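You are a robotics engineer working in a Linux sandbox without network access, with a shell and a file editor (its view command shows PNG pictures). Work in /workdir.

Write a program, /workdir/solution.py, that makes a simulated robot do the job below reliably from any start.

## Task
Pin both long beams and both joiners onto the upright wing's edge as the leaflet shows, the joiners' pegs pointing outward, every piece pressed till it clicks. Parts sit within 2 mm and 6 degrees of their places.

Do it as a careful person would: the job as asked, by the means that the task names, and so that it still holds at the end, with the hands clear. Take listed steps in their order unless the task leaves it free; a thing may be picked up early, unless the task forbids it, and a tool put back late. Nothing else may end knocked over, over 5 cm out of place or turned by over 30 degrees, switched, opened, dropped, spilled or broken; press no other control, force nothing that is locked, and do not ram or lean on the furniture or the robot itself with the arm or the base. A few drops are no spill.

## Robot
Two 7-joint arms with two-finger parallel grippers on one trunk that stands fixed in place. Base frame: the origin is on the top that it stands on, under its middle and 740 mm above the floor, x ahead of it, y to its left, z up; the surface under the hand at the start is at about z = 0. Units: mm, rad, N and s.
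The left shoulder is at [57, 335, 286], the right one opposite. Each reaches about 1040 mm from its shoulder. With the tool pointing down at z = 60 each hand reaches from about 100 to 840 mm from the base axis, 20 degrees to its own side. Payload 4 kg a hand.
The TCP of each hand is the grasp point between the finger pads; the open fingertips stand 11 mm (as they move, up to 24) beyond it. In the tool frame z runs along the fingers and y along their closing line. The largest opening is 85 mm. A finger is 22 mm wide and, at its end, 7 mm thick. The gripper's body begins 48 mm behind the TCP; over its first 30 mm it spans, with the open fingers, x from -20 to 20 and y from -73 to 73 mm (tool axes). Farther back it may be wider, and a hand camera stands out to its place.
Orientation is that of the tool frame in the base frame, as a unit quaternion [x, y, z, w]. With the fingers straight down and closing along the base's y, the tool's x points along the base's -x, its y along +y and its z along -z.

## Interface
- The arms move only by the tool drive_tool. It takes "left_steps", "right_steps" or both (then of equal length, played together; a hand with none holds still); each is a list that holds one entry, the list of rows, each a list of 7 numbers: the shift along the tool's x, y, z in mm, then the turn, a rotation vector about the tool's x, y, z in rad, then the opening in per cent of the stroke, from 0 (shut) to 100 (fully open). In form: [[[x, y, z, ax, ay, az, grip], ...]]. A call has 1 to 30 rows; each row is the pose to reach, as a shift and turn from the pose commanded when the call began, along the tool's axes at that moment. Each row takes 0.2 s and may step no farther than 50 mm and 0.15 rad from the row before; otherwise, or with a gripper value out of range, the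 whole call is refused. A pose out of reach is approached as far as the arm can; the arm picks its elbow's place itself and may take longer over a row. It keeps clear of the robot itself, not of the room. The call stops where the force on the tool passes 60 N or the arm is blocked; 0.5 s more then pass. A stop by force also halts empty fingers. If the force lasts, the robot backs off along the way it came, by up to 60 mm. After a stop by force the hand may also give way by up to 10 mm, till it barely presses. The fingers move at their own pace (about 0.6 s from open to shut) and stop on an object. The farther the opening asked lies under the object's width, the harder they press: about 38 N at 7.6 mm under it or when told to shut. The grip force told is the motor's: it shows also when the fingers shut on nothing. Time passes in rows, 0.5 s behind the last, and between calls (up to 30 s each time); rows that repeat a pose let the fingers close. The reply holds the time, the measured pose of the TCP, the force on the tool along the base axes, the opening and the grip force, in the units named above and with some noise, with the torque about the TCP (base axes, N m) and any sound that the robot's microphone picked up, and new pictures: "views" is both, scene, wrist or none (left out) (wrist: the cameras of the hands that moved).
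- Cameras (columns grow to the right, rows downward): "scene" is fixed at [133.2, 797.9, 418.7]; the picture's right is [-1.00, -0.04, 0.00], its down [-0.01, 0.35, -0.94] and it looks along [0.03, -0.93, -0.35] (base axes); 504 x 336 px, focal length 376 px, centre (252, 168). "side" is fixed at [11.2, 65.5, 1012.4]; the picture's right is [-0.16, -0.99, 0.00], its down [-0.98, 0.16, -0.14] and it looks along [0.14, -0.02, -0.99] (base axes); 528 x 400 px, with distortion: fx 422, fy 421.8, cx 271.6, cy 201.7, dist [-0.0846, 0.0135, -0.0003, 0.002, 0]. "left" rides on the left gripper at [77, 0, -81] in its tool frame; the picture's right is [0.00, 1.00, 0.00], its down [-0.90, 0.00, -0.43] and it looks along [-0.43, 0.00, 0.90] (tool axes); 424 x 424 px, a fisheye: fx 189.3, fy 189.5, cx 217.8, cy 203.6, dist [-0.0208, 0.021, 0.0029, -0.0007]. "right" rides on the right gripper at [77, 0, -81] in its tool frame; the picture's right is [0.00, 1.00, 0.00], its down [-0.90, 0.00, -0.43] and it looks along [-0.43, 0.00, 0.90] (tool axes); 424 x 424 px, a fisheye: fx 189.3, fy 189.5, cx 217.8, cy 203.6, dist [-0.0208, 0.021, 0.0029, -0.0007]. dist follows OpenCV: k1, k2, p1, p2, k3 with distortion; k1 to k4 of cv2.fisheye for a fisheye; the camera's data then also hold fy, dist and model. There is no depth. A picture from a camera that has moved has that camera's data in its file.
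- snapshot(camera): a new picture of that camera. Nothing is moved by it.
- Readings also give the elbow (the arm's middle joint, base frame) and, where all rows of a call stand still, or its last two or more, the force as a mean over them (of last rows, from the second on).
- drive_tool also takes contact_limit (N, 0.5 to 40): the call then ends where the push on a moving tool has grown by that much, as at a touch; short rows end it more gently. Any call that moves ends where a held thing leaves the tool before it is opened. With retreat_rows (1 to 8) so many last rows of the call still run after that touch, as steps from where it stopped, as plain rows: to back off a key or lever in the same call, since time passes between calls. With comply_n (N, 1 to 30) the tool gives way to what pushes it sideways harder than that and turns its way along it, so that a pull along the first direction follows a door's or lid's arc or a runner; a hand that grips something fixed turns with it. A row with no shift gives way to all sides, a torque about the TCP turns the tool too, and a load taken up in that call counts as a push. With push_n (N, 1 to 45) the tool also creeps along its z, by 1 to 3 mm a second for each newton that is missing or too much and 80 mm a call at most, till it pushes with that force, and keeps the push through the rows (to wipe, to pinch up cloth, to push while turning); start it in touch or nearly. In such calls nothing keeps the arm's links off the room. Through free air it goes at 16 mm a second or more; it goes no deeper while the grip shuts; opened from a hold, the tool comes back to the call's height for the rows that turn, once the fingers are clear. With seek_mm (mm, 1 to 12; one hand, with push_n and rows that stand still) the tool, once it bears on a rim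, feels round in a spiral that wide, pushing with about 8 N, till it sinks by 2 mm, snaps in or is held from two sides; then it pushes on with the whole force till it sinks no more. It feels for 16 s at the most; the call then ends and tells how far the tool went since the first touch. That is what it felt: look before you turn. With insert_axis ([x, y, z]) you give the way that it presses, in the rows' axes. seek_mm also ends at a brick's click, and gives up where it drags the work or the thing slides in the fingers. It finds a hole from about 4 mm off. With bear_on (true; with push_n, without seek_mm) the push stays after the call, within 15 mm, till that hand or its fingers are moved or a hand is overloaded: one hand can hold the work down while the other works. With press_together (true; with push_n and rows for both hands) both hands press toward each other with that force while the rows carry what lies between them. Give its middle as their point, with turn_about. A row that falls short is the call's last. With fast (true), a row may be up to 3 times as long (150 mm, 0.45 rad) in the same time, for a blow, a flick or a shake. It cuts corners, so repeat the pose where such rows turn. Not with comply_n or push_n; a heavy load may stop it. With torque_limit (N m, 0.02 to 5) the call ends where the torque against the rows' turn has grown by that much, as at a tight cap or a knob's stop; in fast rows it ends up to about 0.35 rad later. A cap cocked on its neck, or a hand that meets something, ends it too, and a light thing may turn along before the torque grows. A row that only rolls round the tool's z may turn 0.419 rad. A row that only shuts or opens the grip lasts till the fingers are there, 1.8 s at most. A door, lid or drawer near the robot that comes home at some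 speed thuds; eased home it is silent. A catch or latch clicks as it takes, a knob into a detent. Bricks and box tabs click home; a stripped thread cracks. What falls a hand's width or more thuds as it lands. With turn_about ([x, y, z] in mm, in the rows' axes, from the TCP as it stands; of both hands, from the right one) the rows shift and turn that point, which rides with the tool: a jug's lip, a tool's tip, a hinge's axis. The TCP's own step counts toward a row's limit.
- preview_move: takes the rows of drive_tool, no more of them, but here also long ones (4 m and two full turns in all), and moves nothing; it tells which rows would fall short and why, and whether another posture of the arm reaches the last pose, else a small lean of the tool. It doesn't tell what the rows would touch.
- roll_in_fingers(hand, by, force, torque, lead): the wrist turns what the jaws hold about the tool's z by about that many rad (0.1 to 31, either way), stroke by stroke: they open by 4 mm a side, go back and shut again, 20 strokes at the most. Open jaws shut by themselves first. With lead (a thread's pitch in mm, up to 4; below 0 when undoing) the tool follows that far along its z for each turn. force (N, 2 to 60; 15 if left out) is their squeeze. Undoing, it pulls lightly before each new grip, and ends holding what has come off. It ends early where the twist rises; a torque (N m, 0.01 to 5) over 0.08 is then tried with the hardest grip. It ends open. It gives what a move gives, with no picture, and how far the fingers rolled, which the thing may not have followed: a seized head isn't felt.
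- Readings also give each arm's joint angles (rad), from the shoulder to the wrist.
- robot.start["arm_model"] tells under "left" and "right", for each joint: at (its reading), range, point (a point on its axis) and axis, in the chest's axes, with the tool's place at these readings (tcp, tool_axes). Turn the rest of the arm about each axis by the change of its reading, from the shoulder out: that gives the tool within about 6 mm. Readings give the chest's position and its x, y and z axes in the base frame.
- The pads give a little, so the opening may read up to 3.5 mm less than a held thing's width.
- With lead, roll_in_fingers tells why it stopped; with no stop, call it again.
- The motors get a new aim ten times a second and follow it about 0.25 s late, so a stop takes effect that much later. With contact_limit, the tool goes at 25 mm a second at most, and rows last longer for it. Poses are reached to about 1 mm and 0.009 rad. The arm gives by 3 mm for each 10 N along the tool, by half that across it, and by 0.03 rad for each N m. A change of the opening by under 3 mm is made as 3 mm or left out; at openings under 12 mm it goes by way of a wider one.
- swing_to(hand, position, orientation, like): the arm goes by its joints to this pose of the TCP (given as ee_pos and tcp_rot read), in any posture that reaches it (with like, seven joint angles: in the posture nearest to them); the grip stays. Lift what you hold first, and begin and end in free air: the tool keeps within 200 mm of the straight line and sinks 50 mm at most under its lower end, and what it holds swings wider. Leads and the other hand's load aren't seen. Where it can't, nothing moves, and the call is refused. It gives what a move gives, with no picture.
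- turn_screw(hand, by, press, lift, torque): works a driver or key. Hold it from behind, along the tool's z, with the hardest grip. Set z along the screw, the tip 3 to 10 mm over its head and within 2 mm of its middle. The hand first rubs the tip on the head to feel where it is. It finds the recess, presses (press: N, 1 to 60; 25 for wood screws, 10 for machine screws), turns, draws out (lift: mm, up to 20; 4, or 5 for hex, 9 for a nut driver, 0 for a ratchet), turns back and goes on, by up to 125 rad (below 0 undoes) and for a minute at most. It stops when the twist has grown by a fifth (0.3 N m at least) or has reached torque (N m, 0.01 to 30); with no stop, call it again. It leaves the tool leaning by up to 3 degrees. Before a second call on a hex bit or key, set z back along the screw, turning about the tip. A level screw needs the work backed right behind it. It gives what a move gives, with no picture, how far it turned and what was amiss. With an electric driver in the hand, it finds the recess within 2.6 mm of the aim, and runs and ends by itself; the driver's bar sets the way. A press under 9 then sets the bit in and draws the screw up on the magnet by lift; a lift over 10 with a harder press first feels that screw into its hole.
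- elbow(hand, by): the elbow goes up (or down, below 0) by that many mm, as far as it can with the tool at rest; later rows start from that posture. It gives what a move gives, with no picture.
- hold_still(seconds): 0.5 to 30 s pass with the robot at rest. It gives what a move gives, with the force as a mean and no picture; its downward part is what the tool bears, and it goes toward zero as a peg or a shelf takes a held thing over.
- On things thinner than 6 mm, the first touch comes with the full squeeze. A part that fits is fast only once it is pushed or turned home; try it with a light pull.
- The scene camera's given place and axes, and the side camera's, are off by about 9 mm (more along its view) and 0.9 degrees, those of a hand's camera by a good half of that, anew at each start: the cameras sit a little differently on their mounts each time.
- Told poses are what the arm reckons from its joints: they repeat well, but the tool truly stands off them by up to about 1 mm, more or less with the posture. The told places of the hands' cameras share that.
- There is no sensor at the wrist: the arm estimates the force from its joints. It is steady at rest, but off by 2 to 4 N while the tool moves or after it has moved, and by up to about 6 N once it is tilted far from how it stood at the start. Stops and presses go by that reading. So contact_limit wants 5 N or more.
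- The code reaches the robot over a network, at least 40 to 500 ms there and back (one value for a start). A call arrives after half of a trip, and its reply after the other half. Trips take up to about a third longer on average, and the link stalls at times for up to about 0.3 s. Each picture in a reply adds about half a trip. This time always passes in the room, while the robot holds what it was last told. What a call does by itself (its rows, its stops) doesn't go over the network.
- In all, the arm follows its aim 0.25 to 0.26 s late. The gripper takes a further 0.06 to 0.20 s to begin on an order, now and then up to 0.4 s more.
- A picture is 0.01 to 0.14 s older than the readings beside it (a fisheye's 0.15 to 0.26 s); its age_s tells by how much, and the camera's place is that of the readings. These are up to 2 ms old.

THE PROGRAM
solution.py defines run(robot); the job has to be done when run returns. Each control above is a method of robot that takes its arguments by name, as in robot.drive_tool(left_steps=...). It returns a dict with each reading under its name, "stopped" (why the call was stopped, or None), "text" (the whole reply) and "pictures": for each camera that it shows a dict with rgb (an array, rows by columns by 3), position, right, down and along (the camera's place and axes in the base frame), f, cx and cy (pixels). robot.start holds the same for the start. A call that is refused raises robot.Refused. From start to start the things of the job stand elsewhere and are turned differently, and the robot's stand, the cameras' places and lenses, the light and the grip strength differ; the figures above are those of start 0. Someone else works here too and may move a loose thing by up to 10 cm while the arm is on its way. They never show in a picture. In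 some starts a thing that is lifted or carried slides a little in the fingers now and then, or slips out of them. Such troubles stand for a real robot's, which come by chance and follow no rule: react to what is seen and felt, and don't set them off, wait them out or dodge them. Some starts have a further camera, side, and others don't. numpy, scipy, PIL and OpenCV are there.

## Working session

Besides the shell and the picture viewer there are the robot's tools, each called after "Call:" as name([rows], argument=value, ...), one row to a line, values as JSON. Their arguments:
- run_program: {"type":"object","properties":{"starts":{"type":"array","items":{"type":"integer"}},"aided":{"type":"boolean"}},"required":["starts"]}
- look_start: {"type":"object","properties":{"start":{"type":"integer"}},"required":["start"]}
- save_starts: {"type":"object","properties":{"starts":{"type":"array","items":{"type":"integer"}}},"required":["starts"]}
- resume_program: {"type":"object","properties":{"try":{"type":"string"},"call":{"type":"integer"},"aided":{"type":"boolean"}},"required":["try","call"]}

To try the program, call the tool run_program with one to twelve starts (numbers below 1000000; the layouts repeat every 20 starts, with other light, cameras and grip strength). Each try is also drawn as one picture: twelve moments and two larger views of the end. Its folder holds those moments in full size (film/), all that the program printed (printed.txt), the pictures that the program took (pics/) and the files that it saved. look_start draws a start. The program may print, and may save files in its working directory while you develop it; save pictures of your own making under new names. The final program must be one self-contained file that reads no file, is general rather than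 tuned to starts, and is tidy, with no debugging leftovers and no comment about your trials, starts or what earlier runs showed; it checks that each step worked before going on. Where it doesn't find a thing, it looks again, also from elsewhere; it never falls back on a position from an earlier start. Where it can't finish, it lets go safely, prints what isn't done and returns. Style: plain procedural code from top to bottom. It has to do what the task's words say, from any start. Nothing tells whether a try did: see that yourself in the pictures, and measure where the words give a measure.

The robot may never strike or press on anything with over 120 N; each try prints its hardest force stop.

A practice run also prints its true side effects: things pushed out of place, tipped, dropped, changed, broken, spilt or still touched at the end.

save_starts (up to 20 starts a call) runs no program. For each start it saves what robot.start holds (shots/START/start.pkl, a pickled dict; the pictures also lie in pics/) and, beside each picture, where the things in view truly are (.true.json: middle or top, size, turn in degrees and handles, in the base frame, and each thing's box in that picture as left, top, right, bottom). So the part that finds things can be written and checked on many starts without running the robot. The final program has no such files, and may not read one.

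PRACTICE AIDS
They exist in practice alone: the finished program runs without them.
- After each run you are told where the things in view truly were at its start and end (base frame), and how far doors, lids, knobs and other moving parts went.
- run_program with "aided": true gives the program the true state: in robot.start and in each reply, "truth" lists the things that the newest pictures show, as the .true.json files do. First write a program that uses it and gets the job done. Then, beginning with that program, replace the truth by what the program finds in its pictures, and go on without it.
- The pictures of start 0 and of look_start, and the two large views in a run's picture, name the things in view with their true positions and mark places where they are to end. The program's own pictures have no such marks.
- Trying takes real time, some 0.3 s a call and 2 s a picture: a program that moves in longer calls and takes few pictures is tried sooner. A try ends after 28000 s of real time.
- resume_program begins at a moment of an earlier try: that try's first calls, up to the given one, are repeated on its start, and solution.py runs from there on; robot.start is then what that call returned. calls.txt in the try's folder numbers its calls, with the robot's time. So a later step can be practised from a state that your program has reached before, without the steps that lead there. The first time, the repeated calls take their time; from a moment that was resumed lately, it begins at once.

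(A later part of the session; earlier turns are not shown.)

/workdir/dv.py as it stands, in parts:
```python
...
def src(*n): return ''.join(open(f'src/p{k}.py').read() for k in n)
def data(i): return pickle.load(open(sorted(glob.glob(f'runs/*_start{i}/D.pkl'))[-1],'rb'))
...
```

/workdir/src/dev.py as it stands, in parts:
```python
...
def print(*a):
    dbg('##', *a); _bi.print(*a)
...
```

```bash
cd /workdir && cat src/p2.py src/p3.py
```

```text
# ---------------------------------------------------------------- cameras

CAMERA = np.array([77., 0., -81.])      # a hand's camera in its tool frame


def view_of(picture, mount):
    """A picture with its camera's place and axes, corrected by the mount's measured error."""
    R = np.column_stack([picture['right'], picture['down'], picture['along']])
    return dict(picture, R=R @ turn(mount[3:]), p=picture['position'] + R @ mount[:3])


def wait(seconds):
    S['reply'] = S['robot'].hold_still(seconds=seconds)


def look(hand):
    """A picture from the hand's camera, taken once the arm has settled."""
    wait(1.)
    picture = S['robot'].snapshot(camera=hand)['pictures'][hand]
    return view_of(dict(picture, opening=width(hand)), S['mount'][hand])


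def project(view, P):
    d = (P - view['p']) @ view['R']
    r = np.hypot(d[..., 0], d[..., 1]) + 1e-9
    t = np.arctan2(r, d[..., 2])
    scale = t * np.polyval([*view['dist'][::-1], 1], t * t) / r
    return d[..., :2] * scale[..., None] * [view['f'], view['fy']] + [view['cx'], view['cy']]


def rays(view, pixels):
    u = (np.asarray(pixels, float) - [view['cx'], view['cy']]) / [view['f'], view['fy']]
    r = np.linalg.norm(u, axis=-1, keepdims=True) + 1e-9
    table = np.linspace(0, 1.5, 600)
    t = np.interp(r, table * np.polyval([*view['dist'][::-1], 1], table * table), table)
    return np.concatenate([u / r * np.sin(t), np.cos(t)], -1) @ view['R'].T


def on_level(view, pixels, z):
    d = rays(view, pixels)
    return view['p'] + d * (z - view['p'][2]) / np.minimum(d[..., 2:], -1e-3)


def clear_part(opening):
    """The pixels of a hand camera that show neither the lens's rim nor the own fingers."""
    row, col = np.mgrid[:424, :424]
    return (np.hypot(col - 212, row - 212) < 198) & (row < 222 + np.maximum(0, np.abs(col - 214) - 60 - opening) * 0.5)


def resample(view, P, image=None):
    q = project(view, P).astype(np.float32)
    return cv2.remap(view['rgb'] if image is None else image, q[..., 0], q[..., 1], cv2.INTER_CUBIC if image is None else cv2.INTER_LINEAR)


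def track(first, other, corners):
    """Where the corners of the first view lie in the other one; NaN where they are lost."""
    grid = np.dstack(np.meshgrid(np.arange(424), np.arange(424)))
    rough = lambda pixels: first['p'] + 300 * rays(first, pixels)
    grey = lambda rgb: cv2.cvtColor(rgb, cv2.COLOR_RGB2GRAY).astype(np.float32)
    flat = lambda g: np.clip(128 + 150 * (g - cv2.GaussianBlur(g, (0, 0), 6)) / (cv2.GaussianBlur(g, (0, 0), 6) + 30), 0, 255).astype(np.uint8)
    a, b = flat(grey(first['rgb'])), flat(grey(resample(other, rough(grid))))
    options = dict(winSize=(11, 11), maxLevel=2, criteria=(3, 40, 0.005))
    there, found, _ = cv2.calcOpticalFlowPyrLK(a, b, corners, None, **options)
    back, refound, _ = cv2.calcOpticalFlowPyrLK(b, a, there, None, **options)
    pixels = project(other, rough(there))
    col, row = np.clip(np.round(pixels), 0, 423).astype(int).T
    good = (found & refound).ravel().astype(bool) & (np.linalg.norm(back - corners, axis=1) < 0.2) & clear_part(85)[row, col]
    for i in np.flatnonzero(good):
        patches = [cv2.getRectSubPix(image, (11, 11), tuple(map(float, at[i]))) for image, at in ((a, corners), (b, there))]
        good[i] = cv2.matchTemplate(*patches, cv2.TM_CCOEFF_NORMED)[0, 0] > 0.9
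    pixels[~good] = np.nan
    return pixels


def fit_mount(pictures):
    """Bundle adjustment: the shift and turn of the camera on its mount that make these pictures agree."""
    views = [view_of(picture, np.zeros(6)) for picture in pictures]
    pixels, owner = [], []
    for i, first in enumerate(views):
        grey = cv2.cvtColor(first['rgb'], cv2.COLOR_RGB2GRAY)
        corners = cv2.goodFeaturesToTrack(grey, 200, 0.005, 6, mask=clear_part(85).astype(np.uint8), blockSize=5)[:, 0]
        pixels.append([np.nan * corners if other is first else track(first, other, corners) for other in views])
        owner.append(np.c_[np.full(len(corners), i), rays(first, corners) @ first['R']])
    pixels, owner = np.concatenate(pixels, 1), np.concatenate(owner)
    seen, anchor, ray = ~np.isnan(pixels[..., 0]), owner[:, 0].astype(int), owner[:, 1:]
    pixels = np.nan_to_num(pixels)

    def misses(mount, nearness):
        fitted = [view_of(picture, mount) for picture in pictures]
        p, R = (np.array([view[key] for view in fitted])[anchor] for key in 'pR')
        points = p + np.einsum('nij,nj->ni', R, ray) * 300 / nearness[:, None]
        return np.array([project(view, points) for view in fitted]) - pixels

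    mount, nearness = np.zeros(6), np.ones(len(ray))
    size = np.array([5, 5, 5, .008, .008, .008])
    for scale in np.geomspace(10, 0.3, 25):
        miss = misses(mount, nearness)
        w = seen / (1 + (miss ** 2).sum(2) / scale ** 2) ** 2
        J = np.stack([(misses(mount + d, nearness) - miss) * 1e3 for d in np.diag(size * 1e-3)], -1)
        K = (misses(mount, nearness + 1e-4) - miss) * 1e4
        KK = np.einsum('vn,vnk,vnk->n', w, K, K) + 0.1
        KJ, Km = np.einsum('vn,vnk,vnki->ni', w, K, J), np.einsum('vn,vnk,vnk->n', w, K, miss)
        A = np.einsum('vn,vnki,vnkj->ij', w, J, J) - (KJ / KK[:, None]).T @ KJ + np.eye(6)
        b = np.einsum('vn,vnki,vnk->i', w, J, miss) - KJ.T @ (Km / KK) + mount / size
        step = -np.linalg.solve(A, b)
        mount, nearness = mount + step * size, np.clip(nearness - (Km + KJ @ step) / KK, 0.03, 6)
    return mount


def calibrate(hand):
    """Measures how the hand's camera sits on its mount. Gives the views taken on the way."""
    sign = 1 if hand == 'left' else -1
    pictures = []
    for side, pitch, roll, offset in ((-90, 0, 0, (20, -25, 0)), (-90, 20, 15, (-15, 10, 15)), (-40, 25, -15, (25, 20, 10)),
                                      (0, 0, 0, (0, 0, -10)), (0, -15, 20, (-25, -30, 0)), (40, 25, 10, (20, 35, 15)),
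                                      (90, 20, -15, (-20, 15, 10)), (90, 0, 0, (25, -20, 0))):
        R = facing(sign * (side - 60), pitch, sign * roll)
        travel(hand, (np.array([245., -50, 260]) + offset) * [1, sign, 1] - R @ CAMERA, R, 85)
        pictures.append(look(hand))
    S['mount'][hand] = fit_mount(pictures)
    return [view_of(picture, S['mount'][hand]) for picture in pictures]


# ---------------------------------------------------------------- finding things of known shape

WING_TOP = 102.
PITCH = 8.                  # from hole to hole, and the height of a beam or joiner
WING_HOLES = [*range(0, 7), *range(11, 18)]


def darkness(rgb):
    return -np.log(rgb.mean(-1) + 25)


def blueness(rgb):
    return np.log((rgb[..., 2] + 20) / (rgb[..., 0] + 20))


def paleness(rgb):
    return np.log(rgb[..., 0] + rgb[..., 2] + 50)


def redness(rgb):
    return (rgb[..., 0] - rgb[..., 1:].max(-1)) / (rgb.max(-1) + 30)


def level_picture(views, centre, half, res):
    """The mean of the views as seen from above on the level of `centre`, the points shown, and which are seen."""
    x, y = (np.arange(-round(h / res), round(h / res) + 1) * res for h in half)
    P = centre + np.stack(np.broadcast_arrays(x[:, None], y[None], 0.), -1)
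    seen = np.array([resample(view, P, clear_part(view['opening']).astype(np.float32)) > 0.99 for view in views])
    total = sum(resample(view, P) * s[..., None].astype(np.float32) for view, s in zip(views, seen))
    return (total / np.maximum(seen.sum(0), 1)[..., None]).astype(np.float32), P, seen.any(0)


def match(views, shade, pattern, size, centre, reach, yaws, res):
    """Where, within `reach` of `centre` and on its level, the pattern fits best: its origin, its yaw and the correlation.

    pattern(a, b) gives the expected shade and its weight at a mm along and b mm across; `size` bounds a and b."""
    half = np.max([np.abs([heading(yaw)[:2], heading(yaw + 90)[:2]]).T @ size for yaw in yaws], 0)
    half, reach = np.ceil(half / res) * res, np.ceil(np.ones(2) * reach / res) * res
    rgb, P, seen = level_picture(views, centre, half + reach, res)
    image, seen = shade(rgb), seen.astype(np.float32)
    image = ((image - image.mean()) * seen).astype(np.float32)
    x, y = (np.arange(-round(h / res), round(h / res) + 1) * res for h in half)
    best = centre, yaws[0], -1.
    for yaw in yaws:
        c, s = heading(yaw)[:2]
        value, weight = (np.float32(m) for m in pattern(x[:, None] * c + y * s, y * c - x[:, None] * s))
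        value = cv2.GaussianBlur(value, (0, 0), max(0.7, 0.4 / res))
        value -= (value * weight).sum() / weight.sum()
        summed = lambda picture, power: cv2.matchTemplate(picture, weight * value ** power, cv2.TM_CCORR)
        count, mean = summed(seen, 0) + 1e-3, summed(image, 0)
        spread = np.maximum(summed(image ** 2, 0) - mean ** 2 / count, 0) + count * 0.03 ** 2
        score = (summed(image, 1) - mean * summed(seen, 1) / count) / np.sqrt(spread * (weight * value ** 2).sum())
        i, j = np.unravel_index(score.argmax(), score.shape)
        if score[i, j] > best[2]:
            best = centre + [i * res - reach[0], j * res - reach[1], 0], yaw, score[i, j]
    return best


def about(yaw, spread, step):
    return yaw + np.arange(-spread, spread + step / 2, step)


def hole_row(holes, middle, mirrored=()):
    """The pattern of a row of holes with small triangles between them, about hole number `middle`."""
    def pattern(a, b):
        k = a / PITCH + middle
        near, gap = np.round(k), np.floor(k)
        r = np.hypot((k - near) * PITCH, b)
        side = np.where((gap % 2 == 0) != np.isin(gap, mirrored), b, -b)
        triangle = (side < 3.1) & (np.abs(k - gap - 0.5) * PITCH < (side - 1) * 0.65)
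        triangle &= np.isin(gap, holes) & np.isin(gap + 1, holes)
        return 0.5 * (r < 2.4) + 0.25 * (r < 3.1) + triangle, np.isin(near, holes) & (np.abs(b) < 3.5)
    return pattern


def bar(length, breadth, margin):
    return lambda a, b: (np.hypot(np.maximum(np.abs(a) - (length - breadth) / 2, 0), b) < breadth / 2,
                         (np.abs(a) < length / 2 + margin) & (np.abs(b) < breadth / 2 + margin))


def leaflet_foot(a, b):
    return (np.abs(a) < 210) & (b > 0), (np.abs(a) < 250) & (np.abs(b) < 20)


def bar_end(a, b):
    return (a < 0) & (np.abs(b) < 2.4), (np.abs(a) < 5) & (np.abs(b) < 6)


def rack_holes(a, b):
    holes = [(-51, -24), (-17, -24), (17, -24), (51, -24), (-25, 24), (25, 24)]
    return np.min([np.hypot(a - x, b - y) for x, y in holes], 0) < 2.5, (np.abs(np.abs(b) - 24) < 4.5) & (np.abs(a) < 60)


# ---------------------------------------------------------------- what stands on the table

BLOCKS = {      # each block: its middle along and across the thing, half its length and breadth, its top
    'wing': [(-4, 0, 117, 39, 14), (-4, 0, 117, 25, 38), (-4, 0, 93, 6, 128)],
    'pin tray': [(0, 0, 85, 60, 5), (0, 58.5, 85, 1.5, 9), (0, -58.5, 85, 1.5, 9), (83.5, 0, 1.5, 60, 9),
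                 (-83.5, 0, 1.5, 60, 9), (0, 24, 62, 5, 19), (0, -24, 62, 5, 19)],
    'beam tray': [(0, 0, 95, 75, 6)]}
COLUMNS = [(57, 335, 62), (57, -335, 62), (0, 0, 50)]       # the robot's own: x, y, radius


def local(place, P):
    """Points in the axes of a thing that stands at this place: along and across."""
    origin, yaw = place
    return (P - origin) @ heading(yaw), (P - origin) @ heading(yaw + 90)


def blocks(P):
    """For each block of the things found so far: how far these points lie beside it, and its top."""
    for place, parts in [(S['place'][name], BLOCKS[name]) for name in BLOCKS if name in S['place']] + S['loose']:
        a, b = local(place, P)
        for a0, b0, length, breadth, top in parts:
            yield np.maximum(np.abs(a - a0) - length, np.abs(b - b0) - breadth), top


def clearance(P):
    """How far each point is, sideways, from the nearest thing that rises above it."""
    z = P[..., 2]
    a, b = local(S['place']['leaflet'], P)
    gap = np.where(z < 0, -99, np.where(z < 280, np.maximum(np.abs(a) - 218, 0.5 * z - 0.87 * b - 10), 999))
    for x, y, radius in COLUMNS:
        gap = np.minimum(gap, np.hypot(P[..., 0] - x, P[..., 1] - y) - radius)
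    for beside, top in blocks(P):
        gap = np.where(z < top, np.minimum(gap, beside), gap)
    return gap


def ground(P):
    """The height of what lies under these points."""
    return np.max([top * (beside < 0) for beside, top in blocks(P)], 0)


def in_sight(eye, P):
    """Whether nothing stands between the eye and each of these points."""
    return clearance(P[..., None, :] + np.geomspace(0.02, 1, 40)[:, None] * (eye - P)[..., None, :]).min(-1) > -0.5


# ---------------------------------------------------------------- moving among them

def finger_points(opening, shut):
    """Points around the ends of the fingers and the way that they sweep as they close to `shut`."""
    points = []
    for up, thickness in ((0, 7), (3.5, 8.1), (8, 9.6), (14, 11.5), (32, 13)):
        across = np.linspace(shut / 2, opening / 2 + thickness, 5)
        rim = [(x, y) for x in np.linspace(-11, 11, 9) for y in across[[0, -1]]] + [(x, y) for x in (-11, 11) for y in across[1:-1]]
        points += [(x, side * y, TIP - up) for x, y in rim for side in (1, -1)]
    return np.array(points)


def body_points(opening):
    """Points around the gripper's links, its body, the wrist and the camera."""
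    points = [(x, y, z) for z, half in ((-20, 27), (-48, 42)) for x in (-20, 0, 20) for y in np.linspace(-1, 1, 9) * (half + opening / 2.7)]
    for z, radius in ((-75, 42), (-105, 45), (-140, 50), (-180, 55), (-230, 58), (-290, 58), (-340, 58)):
        points += [radius * heading(a) + UP * z for a in range(0, 360, 20)]
    points += [CAMERA + (x, y, z) for x in (-20, 0, 20) for y in (-18, 0, 18) for z in (-25, 18)]
    return np.array(points, float)


def is_free(points, p, R, margin):
    return clearance(p + points @ R.T - UP * margin).min() > margin


def hand_points(hand, opening=None):
    """The outline of a hand with what it holds."""
    opening = max(width(hand), opening or 0)
    return np.r_[finger_points(opening, 0)[::3], body_points(opening), S['load'][hand]]


def go(hand, p, R, opening=None):
    """Up, across and down to a pose, as high as the things in between make it needful. Tells whether it arrived."""
    p, (p0, R0), points = np.asarray(p, float), S['aim'][hand], hand_points(hand, opening)
    for height in (0, 65, 110, 190, 260, 350):
        a, b = np.maximum(p0, [-np.inf, -np.inf, height]), np.maximum(p, [-np.inf, -np.inf, height])
        poses = way(hand, a, R0, b, R)
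        if all(is_free(points, at, axes, 5) for at, axes in [(a, R0)] + poses):
            break
    else:
        return False
    if a[2] > p0[2] and not move(hand, a):
        return False
    return travel(hand, b, R, opening) and (b[2] == p[2] or travel(hand, p, R))


def look_at(hand, target, offset, pitch=0., side=None, opening=None):
    """A view of the target from `offset` (toward the camera's side, aside, up), with the hand turned as there is room."""
    side = azimuth(S['aim'][hand][1][:, 0]) if side is None else side
    points, tries = hand_points(hand, opening), 0
    for higher in (0, 30, 70):
        for turned in side + np.array(sorted(range(-165, 181, 15), key=abs)):
            R = facing(turned, pitch)
            eye = target + offset[0] * heading(turned) + offset[1] * heading(turned + 90) + (offset[2] + higher) * UP
            p = eye - R @ CAMERA
            if tries < 4 and is_free(points, p, R, 6) and posture(hand, p, R) is not None:
                tries += 1
                if go(hand, p, R, opening):
                    return look(hand)
    return None


def overviews(hand, first, opening=None):
    """Views from above: at the places given first, then all over the table, the nearest first."""
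    rest = [np.array([x, y, 0.]) for x in range(140, 700, 170) for y in range(-680, 700, 170)]
    for place in first + sorted(rest, key=lambda place: np.linalg.norm(place - first[0])):
        shoulder = S['arm'][hand]['point'][1]
        if clearance(place + UP) > -30 or any(place is given for given in first):
            view = look_at(hand, place * [1, 1, 0], (0, 0, 230), side=azimuth(place - shoulder), opening=opening)
            if view is not None:
                yield view


def step_aside(hand):
    """Takes the hand out of the other one's way."""
    if np.abs(joints(hand) - PARK).max() > 0.3:
        p, R = S['aim'][hand]
        move(hand, [p[0], p[1], max(p[2], 120)])
        side = azimuth(R[:, 0])
        for place in (p, (p + forward(hand, READY)[0]) / 2, forward(hand, READY)[0]):
            if go(hand, [place[0], place[1], 360], facing(side)):
                break
        if not swing(hand, PARK):
            raise Trouble('the %s arm cannot get out of the way' % hand)


def call(hand):
    """Makes this the hand that works over the table."""
    step_aside(HANDS[hand == 'left'])
    if np.abs(joints(hand) - PARK).max() < 0.3 and not swing(hand, READY + [0, 0, 0, 0, 0, 0, 1.5 if hand == 'left' else -1.5]):
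        raise Trouble('the %s arm cannot get to the work' % hand)
```

```bash
cd /workdir && cat src/p4.py src/p5.py
```

```text
# ---------------------------------------------------------------- seeing pins

LENGTH = {'long': 24., 'short': 16.}
STANDS_OUT = {'long': 8.5, 'short': 6.}      # of the right hand's fingers
RADIUS = 2.4
PIXELS = np.dstack(np.meshgrid(np.arange(424), np.arange(424)))


def pin_shade(view, distance):
    """Two pictures in one: how much less red than the ground around it each pixel is, and how blue."""
    rgb = view['rgb'].astype(np.float32)
    span = 2 * int(5.5 * view['f'] / distance) + 3
    around = cv2.morphologyEx(cv2.GaussianBlur(rgb[..., 0] + 5, (0, 0), 0.8), cv2.MORPH_CLOSE,
                              cv2.getStructuringElement(cv2.MORPH_ELLIPSE, (span, span)))
    return np.dstack([1 - (rgb[..., 0] + 5) / around, blueness(rgb)])


def spot_pins(view):
    """What may be pins lying within sight: for each its contrast, its kind and its rough place."""
    shade = pin_shade(view, view['p'][2])
    P = on_level(view, PIXELS, 5.)
    area = np.abs(np.cross(np.gradient(P, axis=0), np.gradient(P, axis=1))[..., 2])
    sight = clear_part(view['opening']) & (np.linalg.norm(P - view['p'], axis=-1) < 1.45 * view['p'][2])
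    spots = []
    for kind, coloured in (('long', shade[..., 1] > 0.4), ('short', shade[..., 1] <= 0.25)):
        count, labels = cv2.connectedComponents(((shade[..., 0] > 0.42) & coloured & sight).astype(np.uint8))
        for label in range(1, count):
            blob = labels == label
            if 25 < area[blob].sum() < 400:
                middle = P[blob].mean(0)
                if in_sight(view['p'], on_level(view, PIXELS[blob].mean(0), 11.)):
                    spots.append((np.percentile(shade[blob][:, 0], 75), kind, middle))
    return spots


def correlation(a, b):
    return np.mean((a - a.mean()) * (b - b.mean())) / (a.std() * b.std() + 1e-6)


def beside_axis(view, d, middle, axis):
    """For rays d from the camera: how far they pass beside the axis, where along it, and the cosine between them."""
    normal = np.cross(d, axis)
    sine2 = (normal ** 2).sum(-1)
    offset = view['p'] - middle
    return normal @ offset / np.sqrt(sine2), (offset @ axis - (d @ offset) * (d @ axis)) / sine2, d @ axis


def fit_cylinder(views, shades, length, middle, axis, firmness):
    """Fits the outline of a pin, starting from this middle and axis, which weigh as much as `firmness` says.

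    Gives the middle, the axis and the correlation with the pictures."""
    patches = []
    for view, shade in zip(views, shades):
        d = rays(view, PIXELS)
        across, along, _ = beside_axis(view, d, middle, axis)
        inside = (np.abs(across) < 6) & (np.abs(along) < length / 2 + 4) & clear_part(view['opening'])
        inside[inside] = in_sight(view['p'], on_level(view, PIXELS[inside], max(middle[2] + 1, 6)))
        patches.append((view, d[inside], shade[inside]))
    if sum(len(d) for _, d, _ in patches) < 100 * len(views):
        return middle, axis, 0.

    def drawn(x):
        outlines = []
        for view, d, _ in patches:
            across, along, cosine = beside_axis(view, d, middle + x[:3], unit(axis + x[3:] / 10))
            end = (length / 2 - np.abs(along)) * np.sqrt(np.maximum(1 - cosine ** 2, 0)) + np.abs(cosine) * np.sqrt(np.maximum(RADIUS ** 2 - across ** 2, 0))
            outlines.append(expit((RADIUS - np.abs(across)) / 0.35) * expit(end / 0.35))
        return np.concatenate(outlines)

    seen = np.concatenate([shade for _, _, shade in patches])
    x = least_squares(lambda x: np.r_[drawn(x) - seen, x * firmness], np.zeros(6), loss='soft_l1', f_scale=0.25).x
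    return middle + x[:3], unit(axis + x[3:] / 10), correlation(drawn(x), seen)


def pin_cover(shade, kind):
    """How much of each pixel a pin of this kind covers."""
    colour = np.clip((shade[..., 1] + 0.2) / 0.4 if kind == 'long' else (0.7 - shade[..., 1]) / 0.4, 0, 1)
    return np.clip((shade[..., 0] - 0.1) / 0.65, 0, 1) * colour


def fit_pin(views, kind, near):
    """The pin of this kind that lies near that place: its middle, its axis and how well it fits."""
    covers = [pin_cover(pin_shade(view, np.linalg.norm(view['p'] - near)), kind) for view in views]
    marked = [dict(view, rgb=np.dstack([cover] * 3)) for view, cover in zip(views, covers)]
    middle, yaw, _ = match(marked, lambda m: m[..., 0], bar(LENGTH[kind], 4.8, 3), (15, 6), near, 9, np.arange(0, 180, 10), 0.5)
    axis = heading(yaw)
    for _ in range(2):
        middle, axis, score = fit_cylinder(views, covers, LENGTH[kind], middle, axis, 0.02)
    return middle, axis, score


def collar_side(view, middle, axis):
    """Above 0 where the collar of the long pin shows on the side that the axis points to, below 0 on the other."""
    shade = pin_shade(view, np.linalg.norm(view['p'] - middle))
    middle, axis, score = fit_cylinder([view], [pin_cover(shade, 'long')], 24., middle, axis, 0.1)
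    along, across = np.arange(-8, 8.05, 0.1), np.r_[-3.4:-2.45:0.1, 2.5:3.45:0.1]
    P = middle + along[:, None, None] * axis + across[:, None] * unit(np.cross(axis, view['p'] - middle))
    outline = resample(view, P, shade[..., 0].copy()).mean(1)
    bell = lambda at, size: np.exp(-0.5 * ((along - at) / size) ** 2) / size / np.sqrt(2 * np.pi) / 10
    bump = lambda at: max(outline @ (bell(at + d, 0.45) - bell(at + d, 1.1)) for d in (-0.6, -0.3, 0, 0.3, 0.6))
    return (bump(4) - bump(-4)) * (score > 0.8)


# ---------------------------------------------------------------- looking over the table

def find_wing(views):
    """Finds the leaflet and the wing, the latter roughly in these views and then closely."""
    S['place']['leaflet'] = match(views, blueness, leaflet_foot, (250, 20), np.array([430, 0, 8.]), (130, 260), about(-90, 45, 1.5), 3.)[:2]
    for attempt in range(3):
        middle, yaw, _ = match(views, blueness, bar(183, 9, 10), (102, 15), np.array([240, 0, WING_TOP]), (150, 250), about(-90, 45, 2), 1.5)
        S['place']['wing'] = middle - 4 * heading(yaw), yaw
        close = [look_at('left', middle + along * heading(yaw), (0, 0, 115), side=yaw) for along in (-48, 40)]
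        close = [view for view in close if view]
        if close:
            middle, yaw, score = match(close, darkness, hole_row(WING_HOLES, 8.5, range(7)), (73, 4), S['place']['wing'][0], (8, 12), about(yaw, 3, 0.25), 0.25)
            dbg('wing', middle, yaw, score)
            if score > 0.5:
                S['place']['wing'] = middle, yaw
                return
        del S['place']['wing']
        views = [view for view, _ in zip(overviews('left', [np.array([250., 100 * attempt - 50, 0])]), range(4))]
    raise Trouble('the wing is not to be found')


def find_pin_tray(views):
    """Finds the pin tray in these views, near its last place or else near the first camera."""
    if 'pin tray' in S['place']:
        middle, yaw = S['place']['pin tray']
        middle, yaw, score = match(views, darkness, rack_holes, (61, 29), middle, 8, about(yaw, 4, 0.5), 0.5)
    if 'pin tray' not in S['place'] or score < 0.6:
        middle, yaw, score = match(views, darkness, rack_holes, (61, 29), views[0]['p'] * [1, 1, 0] + 19 * UP, 130, about(-90, 180, 3), 1.)
    if score > 0.6:
        S['place']['pin tray'] = match(views, darkness, rack_holes, (61, 29), middle, 1.5, about(yaw, 2, 0.2), 0.2)[:2]
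    dbg('tray', S['place'].get('pin tray'), score)


def measure_pin(hand, kind, near):
    """Looks closely at a pin from three sides. Gives its middle and axis, or None if there is no such pin."""
    near = near * [1, 1, 0] + 5 * UP
    for attempt in range(2):
        views = [look_at(hand, near, offset, opening=12) for offset in ((-20, -28, 132), (36, 0, 132), (-20, 28, 132))]
        views = [view for view in views if view]
        if len(views) < 2:
            return None
        middle, axis, score = fit_pin(views, kind, near)
        dbg('pin', kind, middle.round(1), axis.round(2), round(score, 2))
        if score > 0.8 and -2 < middle[2] < 30:
            break
        again = [place for _, sort, place in spot_pins(views[-1]) if sort == kind and 3 < np.linalg.norm(place - near) < 110]
        if attempt or not again:
            return None
        near = min(again, key=lambda place: np.linalg.norm(place - near))
    floor = ground(middle)
    if abs(axis[2]) < 0.2 and abs(middle[2] - floor - 2.8) < 2:
        middle, axis = np.r_[middle[:2], floor + 2.8], unit(axis * [1, 1, 0])
    others = [(sort, *fit_pin(views, sort, place)) for _, sort, place in spot_pins(views[1]) if 5 < np.linalg.norm(place - middle) < 45]
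    S['loose'] = [((at, azimuth(along)), [(0, 0, LENGTH[sort] / 2, 2.6, at[2] + 3)]) for sort, at, along, score in others
                  if score > 0.85 and np.linalg.norm(at - middle) > 4.5]
    S['views'] = views
    return middle, axis


def toward_long_end(hand, middle, axis):
    """The axis of a long pin, pointing from the collar to the farther end."""
    evidence = 0.
    for count, side in enumerate(azimuth(axis) + np.array([90, 70, -90, -70, 40])):
        view = look_at(hand, middle, (27, 0, 51), -45, side if count != 1 else azimuth(S['aim'][hand][1][:, 0]) + 20)
        if view:
            evidence += collar_side(view, middle, axis)
            dbg('collar', round(evidence, 3), np.linalg.norm(view['p'] - middle).round())
            S.setdefault('collars', []).append((view, middle, axis))
        if count and abs(evidence) > 0.08:
            break
    return -axis if evidence > 0 else axis


# ---------------------------------------------------------------- gripping pins

def risks(kind, middle, axis, R, places, opening):
    """For a grip at each of these places: how likely it is to meet something or to miss the pin."""
    length, slant = LENGTH[kind], abs(axis @ R[:, 1])
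    spread = length * slant + 2 * RADIUS * np.sqrt(max(0, 1 - slant ** 2))
    gap = clearance(places[:, None] + finger_points(opening, spread) @ R.T - 0.3 * UP).min(1)
    pin = (middle + np.array([-1, 0, 1])[:, None] * axis * (length / 2 if slant > 0.2 else 0.8) - places[:, None]) @ R
    cover = np.minimum(11 - np.abs(pin[..., 0]), TIP + 0.8 - pin[..., 2]).min(1)
    play = (opening - spread) / 2 - np.abs(pin[:, 1, 1])
    return np.exp(-np.clip([gap, cover, play], -9, 9) / 0.6).sum(0)


def end_grips(kind, middle, axes):
    """Upright grips that take in the collar and leave one end standing out for the other hand."""
    for axis in axes:
        R = facing(azimuth(axis))
        p = (middle - axis * (11 + STANDS_OUT[kind] - LENGTH[kind] / 2)) * [1, 1, 0] + (ground(middle) + TIP + 0.4) * UP
        places = p + np.array([0, 0.7, -0.7, 1.4, -1.4])[:, None] * R[:, 1]
        risk = risks(kind, middle, axis, R, places, 12.) + 9 * (abs(axis[2]) > 0.1)
        yield risk.min(), places[risk.argmin()], R, 12.


def any_grips(kind, middle, axis, pitch):
    """The best grip for each heading of the hand at this pitch, across the pin, on its ends or aslant."""
    sides = [*(azimuth(axis) + np.arange(0, 180, 10)), *(S['place'].get('pin tray', (0, 0))[1] + np.array([0, 90]))]
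    for side in sides + [side + 180 for side in sides]:
        R = facing(side, pitch)
        slant = abs(axis @ R[:, 1])
        opening = max(12., LENGTH[kind] * slant + 2 * RADIUS * np.sqrt(max(0, 1 - slant ** 2)) + 6)
        corner = R @ [-11 * np.sign(pitch), 0, TIP]
        reach = np.arange(-18, 18.5, 1.) if pitch == 0 else np.arange(-16, 16.5, 2.)
        places = np.array([middle * [1, 1, 0] + (floor + 0.4) * UP - corner + x * heading(side) + y * R[:, 1]
                           for floor in (0, 5, 9, 19) if middle[2] - 9 < floor < middle[2] for x in reach for y in (0, 1.5, -1.5)])
        risk = risks(kind, middle, axis, R, places, opening)
        awkward = 0.1 * slant + 1.2 * slant ** 2 * (1 - slant ** 2) + abs(pitch) / 400
        yield risk.min() + awkward, places[risk.argmin()], R, opening


def usable(hand, grips, worst, skip=0):
    """The safest of these grips that the arm can take, after skipping some."""
    for risk, p, R, opening in sorted(grips, key=lambda grip: grip[0]):
        if risk < worst and is_free(body_points(opening), p, R, 4) and all(posture(hand, p + UP * z, R) is not None for z in (0, 50)):
            skip -= 1
            if skip < 0:
                dbg('grip risk %.2f side %.0f pitch %.0f open %.0f' % (risk, azimuth(R[:, 0]), np.degrees(np.arcsin(R[2, 0])), opening), p.round(1))
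                return p, R, opening
    return None


def loose_grip(hand, kind, middle, axis, skip):
    grips = []
    for pitches, worst in (((0,), 0.2), ((20, -20), 0.35), ((40, -40), 30)):
        grips += [grip for pitch in pitches for grip in any_grips(kind, middle, axis, pitch)]
        grip = usable(hand, grips, worst, skip)
        if grip:
            return grip
    return None


def lower(hand, depth, step=1.5, limit=6):
    """Lowers the tool by this much or until it touches. Tells whether it touched."""
    return not shift(hand, -depth * UP, step=step, rest=0, contact_limit=limit)


def holds(hand):
    return width(hand) > 1.2


def grip_at(hand, p, R, opening):
    """Feels down to the surface under a grip, shuts the fingers just above it and lifts."""
    if not (go(hand, p + 28 * UP, R, opening) and travel(hand, p + 16 * UP, R)):
        return False
    wait(0.5)
    touched = lower(hand, 12, 4) or lower(hand, 9)
    height = pose(hand)[0][2]
    dbg('touch', touched, (pose(hand)[0] - p).round(1))
    if height < p[2] + 1.3:
        move(hand, np.r_[p[:2], height + 0.5 if touched else p[2]], R)
        set_fingers(hand, 0)
    move(hand, p + 32 * UP, R, step=8)
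    retake_aim(hand)
    dbg('width', width(hand))
    return height < p[2] + 1.3 and holds(hand)


def lay_down(hand, pitch):
    """Lays what the hand holds on a bare part of the table. Gives the place of the fingertips there."""
    here, side = pose(hand)[0], azimuth(pose(hand)[1][:, 0])
    spots = np.array([(x, y, 1.) for x in range(120, 560, 15) for y in range(-500, 500, 15)])
    reach = np.linalg.norm((spots - S['arm']['right']['point'][1])[:, :2], axis=1)
    merit = np.minimum(clearance(spots), 75) - 0.04 * np.linalg.norm(spots - here, axis=1) - 99 * (np.abs(reach - 480) > 160)
    for place in S['seen']:
        merit -= np.maximum(0, 60 - np.linalg.norm(spots - place, axis=1))
    for spot in spots[np.argsort(-merit)[:200:4]]:
        for turned in sorted(range(-150, 181, 30), key=abs):
            R = facing(side + turned, pitch)
            p = spot - R @ [0, 0, TIP] + UP * (11 * abs(R[2, 0]) - 1)
            if is_free(body_points(30), p, R, 8) and posture(hand, p, R) is not None and go(hand, p + 40 * UP, R):
                if not lower(hand, 20, 5):
                    lower(hand, 23)
                shift(hand, 1.2 * UP)
                set_fingers(hand, width(hand) + 6)
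                S['load'][hand] = NO_LOAD
                move(hand, p + 40 * UP, step=8)
                retake_aim(hand)
                return spot
    raise Trouble('there is no room to lay a part down')


def take_pin(kind, near):
    """Takes the pin lying there by the end that is to go in, first moving it to where that can be done."""
    misses = 0
    for attempt in range(8):
        pin = measure_pin('right', kind, near)
        if pin is None:
            return False
        near, axis = pin
        axes = [axis, -axis]
        grip = usable('right', end_grips(kind, near, axes), 0.5 - 0.2 * misses)
        if grip and kind == 'long':
            grip = usable('right', end_grips(kind, near, [toward_long_end('right', near, axis)]), 0.5)
        final, grip = grip is not None, grip or loose_grip('right', kind, near, axis, misses)
        gripped = grip is not None and grip_at('right', *grip)
        S['loose'] = []
        if gripped and final:
            return True
        if gripped:
            along = grip[1].T @ axis
            pitch = np.degrees(np.arctan(along[2] / along[0]) if abs(axis[2]) > 0.2 and abs(along[1]) < 0.5 else np.arcsin(grip[1][2, 0]))
            near, misses = lay_down('right', np.clip(pitch, -40, 40)), 0
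        else:
            misses += 1
            if 'pin tray' in S['place']:
                find_pin_tray([look_at('right', S['place']['pin tray'][0], (0, 0, 150)) or look('right')])
    return False


def fetch_pin(kind):
    """Looks for a pin of this kind until the right hand has one."""
    call('right')
    wing = S['place']['wing']
    middle = S['place']['pin tray'][0] if 'pin tray' in S['place'] else wing[0] - 240 * heading(wing[1])
    tried = []
    for view in overviews('right', [middle + offset for offset in ([0, 0, 0], [70, -50, 0], [-50, -50, 0], [20, 70, 0])], 12):
        if not tried and np.linalg.norm((view['p'] - middle)[:2]) < 1 or 'pin tray' not in S['place']:
            find_pin_tray([view])
        spots = sorted(spot_pins(view), key=lambda spot: -spot[0])
        S['seen'] = [place for _, _, place in spots]
        for contrast, sort, place in spots:
            if sort == kind and contrast > 0.52 and all(np.linalg.norm(place - other) > 8 for other in tried):
                tried.append(place)
                if take_pin(kind, place):
                    return
                break
    raise Trouble('no %s pin is to be found' % kind)
```

```bash
cd /workdir && cat src/p6.py ex14.py src/dev.py lg.sh dv.py
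```

```text
# ---------------------------------------------------------------- passing a pin and setting it

def hand_view(hand, view):
    """A view in the hand's own axes, turned over so that z points back along the fingers."""
    p, R = pose(hand)
    F = R * [1, -1, -1]
    return dict(view, p=F.T @ (view['p'] - p), R=F.T @ view['R'])


def meeting_poses():
    """Poses for both hands, the left fingertips meeting the side of the right ones where the pin stands out."""
    R = frame([-0.35, 0.707, -0.61], np.array([0.35, 0.707, 0.61]))
    Q = frame(-R[:, 0], -R[:, 1])
    for z in (75, 110, 150, 200, 280):
        for x, y in ((260, 220), (240, 260), (240, 180), (230, 300)):
            p = np.array([x, y, z]) - R @ [11, 0, 21.3]
            q = np.array([x, y, z]) - TIP * Q[:, 2]
            right = [p, p - 20 * R[:, 0]]
            left = [q, q - 50 * Q[:, 2]]
            if all(is_free(hand_points(hand, 20), at, axes, 12) and posture(hand, at, axes) is not None
                   for hand, axes, places in (('right', R, right), ('left', Q, left)) for at in places):
                return p, R, q, Q
    raise Trouble('there is no room to pass a pin')


def pass_pin(kind):
    """Gives the pin from the right hand to the left one. Tells how far it stands out there, or None if it is lost."""
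    p, R, q, Q = meeting_poses()
    if not (go('right', p, R) and holds('right')):
        return None
    S['pics'].append(look('right'))
    if not (swing('left', posture('left', q - 50 * Q[:, 2] + 200 * UP, Q)) and travel('left', q - 50 * Q[:, 2], Q, 14)):
        raise Trouble('the left hand cannot reach the right one')
    travel('left', q - 12 * Q[:, 2], Q)
    wait(0.5)
    touched = not move('left', q + 8 * Q[:, 2], Q, step=2, rest=0, contact_limit=5)
    dbg('meet', touched, ((pose('left')[0] - q) @ Q).round(1), ((pose('right')[0] - p) @ Q).round(1))
    shift('left', -0.6 * Q[:, 2])
    set_fingers('left', 0)
    dbg('both', ((pose('left')[0] - q) @ Q).round(1), ((pose('right')[0] - p) @ Q).round(1), force('left') @ Q, width('left'), width('right'))
    S['pics'].append(look('right'))
    set_fingers('right', 14)
    move('right', p - 18 * R[:, 0], R, step=6)
    S['pics'].append(look('right'))
    dbg('left has', width('left'))
    shift('right', -40 * R[:, 2])
    return LENGTH[kind] - STANDS_OUT[kind] + 0.3 if holds('left') else None


def hole(k, level=0):
    """The mouth of hole k on the wing's edge, or of the same hole so many beams higher."""
    middle, yaw = S['place']['wing']
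    return middle + (k - 8.5) * PITCH * heading(yaw) + level * PITCH * UP


def set_pin(k, level, out):
    h = 'left'
    R = facing(S['place']['wing'][1])
    p = hole(k, level) + (TIP + out) * UP
    go(h, p + 25 * UP, R)
    travel(h, p + 5 * UP, R)
    wait(0.5)
    rel = lambda: ((pose(h)[0] - p).round(1), force(h), width(h))
    dbg('above', *rel())
    touched = lower(h, 11)
    dbg('down', touched, *rel())
    if pose(h)[0][2] > p[2] - 2:
        drive(h, [S['aim'][h]], rest=2, push_n=7, seek_mm=3)
        dbg('sought', *rel())
        S['aim'][h] = pose(h)
    for i in range(14):
        shift(h, -0.8 * UP)
        dbg('push', (S['aim'][h][0] - p).round(1)[2], *rel())
        if heard('snap') or force(h)[2] > 22:
            break
    set_fingers(h, 14)
    move(h, p + 30 * UP, step=8)
    retake_aim(h)


def truth(name='pin'):
    return [(t['name'], t['centre'], t['tilt']) for t in S['robot'].snapshot(camera='left').get('truth', []) if name in t['name'] and t['centre'][2] > 60]


def run(robot):
    begin(robot); S['pics'] = []
    for k in HANDS: move(k, pose(k)[0] * [1, 1, 0] + [0, 0, 400])
    swing('right', PARK); swing('left', READY + [0, 0, 0, 0, 0, 0, 1.5])
    find_wing(calibrate('left'))
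    call('right'); calibrate('right')
    try:
        for kind, k in (('long', 0), ('long', 17), ('short', 6), ('short', 11)):
            dbg('=====', kind, k)
            fetch_pin(kind)
            out = pass_pin(kind)
            step_aside('right')
            if out: set_pin(k, 0, out)
            dbg(truth())
    finally:
        import pickle; pickle.dump((S['pics'], S.get('collars')), open('V.pkl', 'wb'))


import pickle as _pk, builtins as _bi, traceback as _tb
def dbg(*a):
    with open('log.txt', 'a') as f: _bi.print(*a, file=f)
def print(*a):
    dbg('##', *a); _bi.print(*a)
class _Proxy:
    def __init__(s, r): s._r = r; s.start = r.start; s.Refused = r.Refused; s.rec = []; s.n = 0
    def __getattr__(s, name):
        def call(**kw):
            try: rep = getattr(s._r, name)(**kw)
            except s._r.Refused as e:
                s.rec.append((name, kw, str(e))); dbg(len(s.rec), name, 'REFUSED', str(e)[:200]); raise
            s.rec.append((name, kw, rep))
            if name == 'snapshot': dbg(len(s.rec), 'snap', kw['camera']); return rep
            if name == 'preview_move': return rep
            h = kw.get('hand') or ('left' if 'left_steps' in kw else 'right')
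            tx = [l for l in rep['text'].split('\n') if not l.startswith(('left_', 'right_', 'chest', 'time', 'left joints', 'right joints'))]
            rows = kw.get(h + '_steps', [[]])[0]
            opt = {k: v for k, v in kw.items() if k in ('push_n', 'seek_mm', 'contact_limit', 'comply_n')}
            dbg(len(s.rec), name[:2] + h[0].upper(), '%.0f' % rep['time'], len(rows), rep[h + '_ee_pos'], 'F', rep[h + '_wrist_force'], 'w', rep[h + '_gripper_width'],
                'q', np.round(rep[h + '_joint angles'], 1).tolist() if len(rows) > 6 or name != 'drive_tool' else '', opt or '', '|'.join(t[:140] for t in tx))
            return rep
        return call
_run = run
def run(robot):
    p = _Proxy(robot)
    try: _run(p)
    except Exception:
        dbg(_tb.format_exc()); raise
    finally: _pk.dump((dict(robot.start), p.rec), open('rec.pkl', 'wb'))
#!/bin/bash
# notes of a run, each with the number of the call before it
awk '/^[0-9]+ /{n=$1; if ($0 ~ /short by|REFUSED|stopped by|blocked|heard|left the/) {l=$0; sub(/ F \[.*\] w/," w",l); sub(/q \[[^]]*\]/,"",l); print substr(l,1,170)}; next}{print n": "$0}' runs/$1/log.txt | sed 's/np.float64//g; s/  */ /g'
import pickle,glob,time,sys
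import numpy as np, cv2
from vis import save
np.set_printoptions(suppress=True,precision=2,linewidth=200)
def rec(run):
    return pickle.load(open(sorted(glob.glob(f'runs/{run}/rec.pkl'))[-1],'rb'))
def snaps(run,h=None):
    return [r[2]['pictures'][r[1]['camera']] for r in rec(run)[1] if r[0]=='snapshot' and h in (None,r[1]['camera'])]
def src(*n): return ''.join(open(f'src/p{k}.py').read() for k in n)
def data(i): return pickle.load(open(sorted(glob.glob(f'runs/*_start{i}/D.pkl'))[-1],'rb'))
def tr(D,name): return [t for k,t in D['truth'].items() if k!='pin' and k[0]==name]
```

View /workdir/start0/pics/000_scene.png

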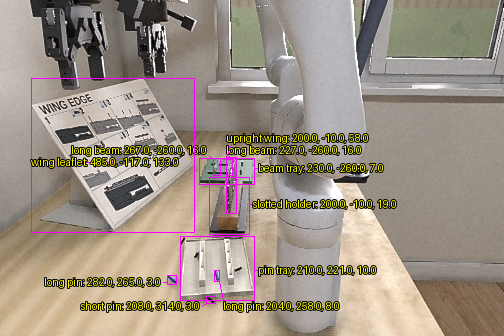

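View /workdir/start0/pics/000_side.png

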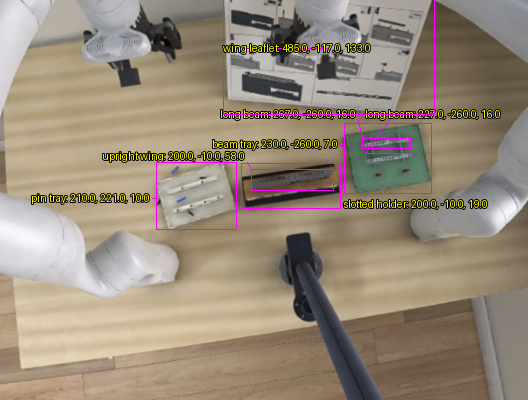

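```bash
cd /workdir && ls runs pics shots/0 shots/0/* tmp | head -120; cat vis.py | head -60; ls runs/023_start9; head -5 runs/023_start9/calls.txt; tail -3 runs/023_start9/calls.txt
```

```text
shots/0/start.pkl

pics:

runs:
002_start0
003_start0
004_start0
005_start0
006_start0
006_start1
007_start10
007_start2
007_start3
007_start4
007_start5
007_start6
007_start7
007_start8
007_start9
008_start11
008_start12
008_start13
008_start14
008_start15
008_start16
008_start17
008_start18
008_start19
009_start9
010_start9
011_start9
012_start9
013_start9
014_start11
014_start15
015_start17
016_start0
016_start1
016_start2
016_start3
016_start4
016_start5
016_start6
016_start7
016_start8
016_start9
017_start3
017_start6
018_start9
019_start9
020_start9
021_start8
021_start9
022_start1
022_start2
022_start4
022_start5
023_start9

shots/0:
pics
start.pkl

shots/0/pics:
000_left.json
000_left.png
000_left.true.json
000_right.json
000_right.png
000_right.true.json
000_scene.json
000_scene.png
000_scene.true.json
000_side.json
000_side.png
000_side.true.json

tmp:
a.png
b.png
fits.pkl
g.py
pl.pkl
tray.pkl
import numpy as np, cv2, pickle, glob
def project(pic, P):
    P = np.asarray(P, float)
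    d = P - pic['position']
    x, y, z = d @ pic['right'], d @ pic['down'], d @ pic['along']
    fy = pic.get('fy', pic['f'])
    if pic.get('model') == 'fisheye':
        r = np.hypot(x, y) + 1e-9; t = np.arctan2(r, z); k = pic['dist']; t2 = t * t
        s = t * (1 + t2 * (k[0] + t2 * (k[1] + t2 * (k[2] + t2 * k[3])))) / r
        return np.stack([pic['cx'] + pic['f'] * x * s, pic['cy'] + fy * y * s], -1)
    x, y = x / z, y / z
    if 'dist' in pic:
        k1, k2, p1, p2, k3 = pic['dist']; r2 = x * x + y * y; s = 1 + r2 * (k1 + r2 * (k2 + r2 * k3))
        x, y = x * s + 2 * p1 * x * y + p2 * (r2 + 2 * x * x), y * s + p1 * (r2 + 2 * y * y) + 2 * p2 * x * y
    return np.stack([pic['cx'] + pic['f'] * x, pic['cy'] + fy * y], -1)
def rect(pic, o, u, v, ur, vr, res):
    a = np.arange(ur[0], ur[1], res); b = np.arange(vr[0], vr[1], res)
    P = np.asarray(o, float) + a[None, :, None] * np.asarray(u, float) + b[:, None, None] * np.asarray(v, float)
    q = project(pic, P).astype(np.float32)
    return cv2.remap(pic['rgb'], q[..., 0], q[..., 1], cv2.INTER_CUBIC)
def load(run, pat='*'):
    return [pickle.load(open(f, 'rb')) for f in sorted(glob.glob(f'runs/{run}*/p{pat}.pkl'))]
def save(name, ims, cols=3, sc=1):
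    if isinstance(ims, np.ndarray): ims = [ims]; cols = 1
    ims = [i if i.ndim == 3 else np.dstack([i] * 3) for i in ims]
    ims = [cv2.resize(np.clip(i, 0, 255).astype(np.uint8), None, fx=sc, fy=sc, interpolation=cv2.INTER_CUBIC) for i in ims]
    h = max(i.shape[0] for i in ims); w = max(i.shape[1] for i in ims)
    cols = min(cols, len(ims))
    while len(ims) % cols: ims.append(np.zeros((h, w, 3), np.uint8))
    ims = [cv2.copyMakeBorder(i, 0, h - i.shape[0], 0, w - i.shape[1], 0) for i in ims]
    cv2.imwrite(name, np.vstack([np.hstack(ims[k:k + cols]) for k in range(0, len(ims), cols)])[:, :, ::-1])
import json
def survey(i, pat='*'):
    return load('00[678]_start%d/../00[678]_start%d' % (i, i), pat) if False else [pickle.load(open(f, 'rb')) for f in sorted(glob.glob(f'runs/00[678]_start{i}/p{pat}.pkl'))]
def things(i):
    T = {}
    for p in survey(i):
        for t in p['state']['truth']: T[(t['name'], tuple(t['centre']))] = t
    return list(T.values())
def thing(i, name): return [t for t in things(i) if t['name'] == name]
V.pkl
calls.txt
film
film.png
log.txt
pics
printed.txt
rec.pkl
solution.py
1 1.5 s drive_tool
2 2.7 s drive_tool
3 10.8 s swing_to
4 14.9 s swing_to
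5 17.1 s drive_tool
433 844.4 s drive_tool
434 846.7 s drive_tool
435 847.0 s snapshot
```

```bash
cd /workdir && cat > t4.py <<'E'
from dv import *
exec(src(0,1,2,3,4,5))
D=data(9)
print(D.keys())
for k,t in D['truth'].items():
    if k!='pin' : print(k,{a:b for a,b in t.items() if a not in('box',)})
print(type(D['parts']),type(D['beams']))
for key in ('parts','beams'):
    x=D[key]
    print(key, len(x), [type(y) for y in x][:5])
E
python3 t4.py
```

```text
dict_keys(['cloudL', 'statL', 'wing', 'beams', 'parts', 'cloudR', 'statR', 'over', 'pins', 'mount', 'truth', 'W'])
('long beam', (277.0, -310.0, 16.0)) {'name': 'long beam', 'centre': [277.0, -310.0, 16.0], 'size': [119.0, 7.0, 8.0], 'yaw': -90.0, 'tilt': 0, 'foot_top_z': [12.0, 20.0]}
('long beam', (317.0, -310.0, 16.0)) {'name': 'long beam', 'centre': [317.0, -310.0, 16.0], 'size': [119.0, 7.0, 8.0], 'yaw': -90.0, 'tilt': 0, 'foot_top_z': [12.0, 20.0]}
('joiner', (240.0, -276.0, 16.0)) {'name': 'joiner', 'centre': [240.0, -276.0, 16.0], 'size': [16.0, 7.0, 8.0], 'yaw': -90.0, 'tilt': 0, 'foot_top_z': [12.0, 20.0]}
('joiner', (240.0, -346.0, 16.0)) {'name': 'joiner', 'centre': [240.0, -346.0, 16.0], 'size': [16.0, 7.0, 8.0], 'yaw': -90.0, 'tilt': 0, 'foot_top_z': [12.0, 20.0]}
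('beam tray', (280.0, -310.0, 7.0)) {'name': 'beam tray', 'centre': [280.0, -310.0, 7.0], 'size': [190.0, 150.0, 14.0], 'yaw': -90.0, 'tilt': 0, 'foot_top_z': [0.0, 14.0]}
('upright wing', (250.0, -60.0, 58.0)) {'name': 'upright wing', 'centre': [250.0, -60.0, 58.0], 'size': [183.0, 8.0, 88.0], 'yaw': -90.0, 'tilt': 0, 'foot_top_z': [14.0, 102.0]}
('slotted holder', (250.0, -60.0, 19.0)) {'name': 'slotted holder', 'centre': [250.0, -60.0, 19.0], 'size': [232.0, 76.0, 38.0], 'yaw': -90.0, 'tilt': 0, 'foot_top_z': [0.0, 38.0]}
('wing leaflet', (515.0, -104.0, 133.0)) {'name': 'wing leaflet', 'centre': [515.0, -104.0, 133.0], 'size': [420.0, 193.0, 265.0], 'yaw': -101.0, 'tilt': 0, 'foot_top_z': [0.0, 265.0]}
('pin tray', (270.0, 180.0, 10.0)) {'name': 'pin tray', 'centre': [270.0, 180.0, 10.0], 'size': [170.0, 120.0, 19.0], 'yaw': -90.0, 'tilt': 0, 'foot_top_z': [0.0, 19.0]}
<class 'list'> <class 'list'>
parts 4 [<class 'tuple'>, <class 'tuple'>, <class 'tuple'>, <class 'tuple'>]
beams 2 [<class 'dict'>, <class 'dict'>]
```

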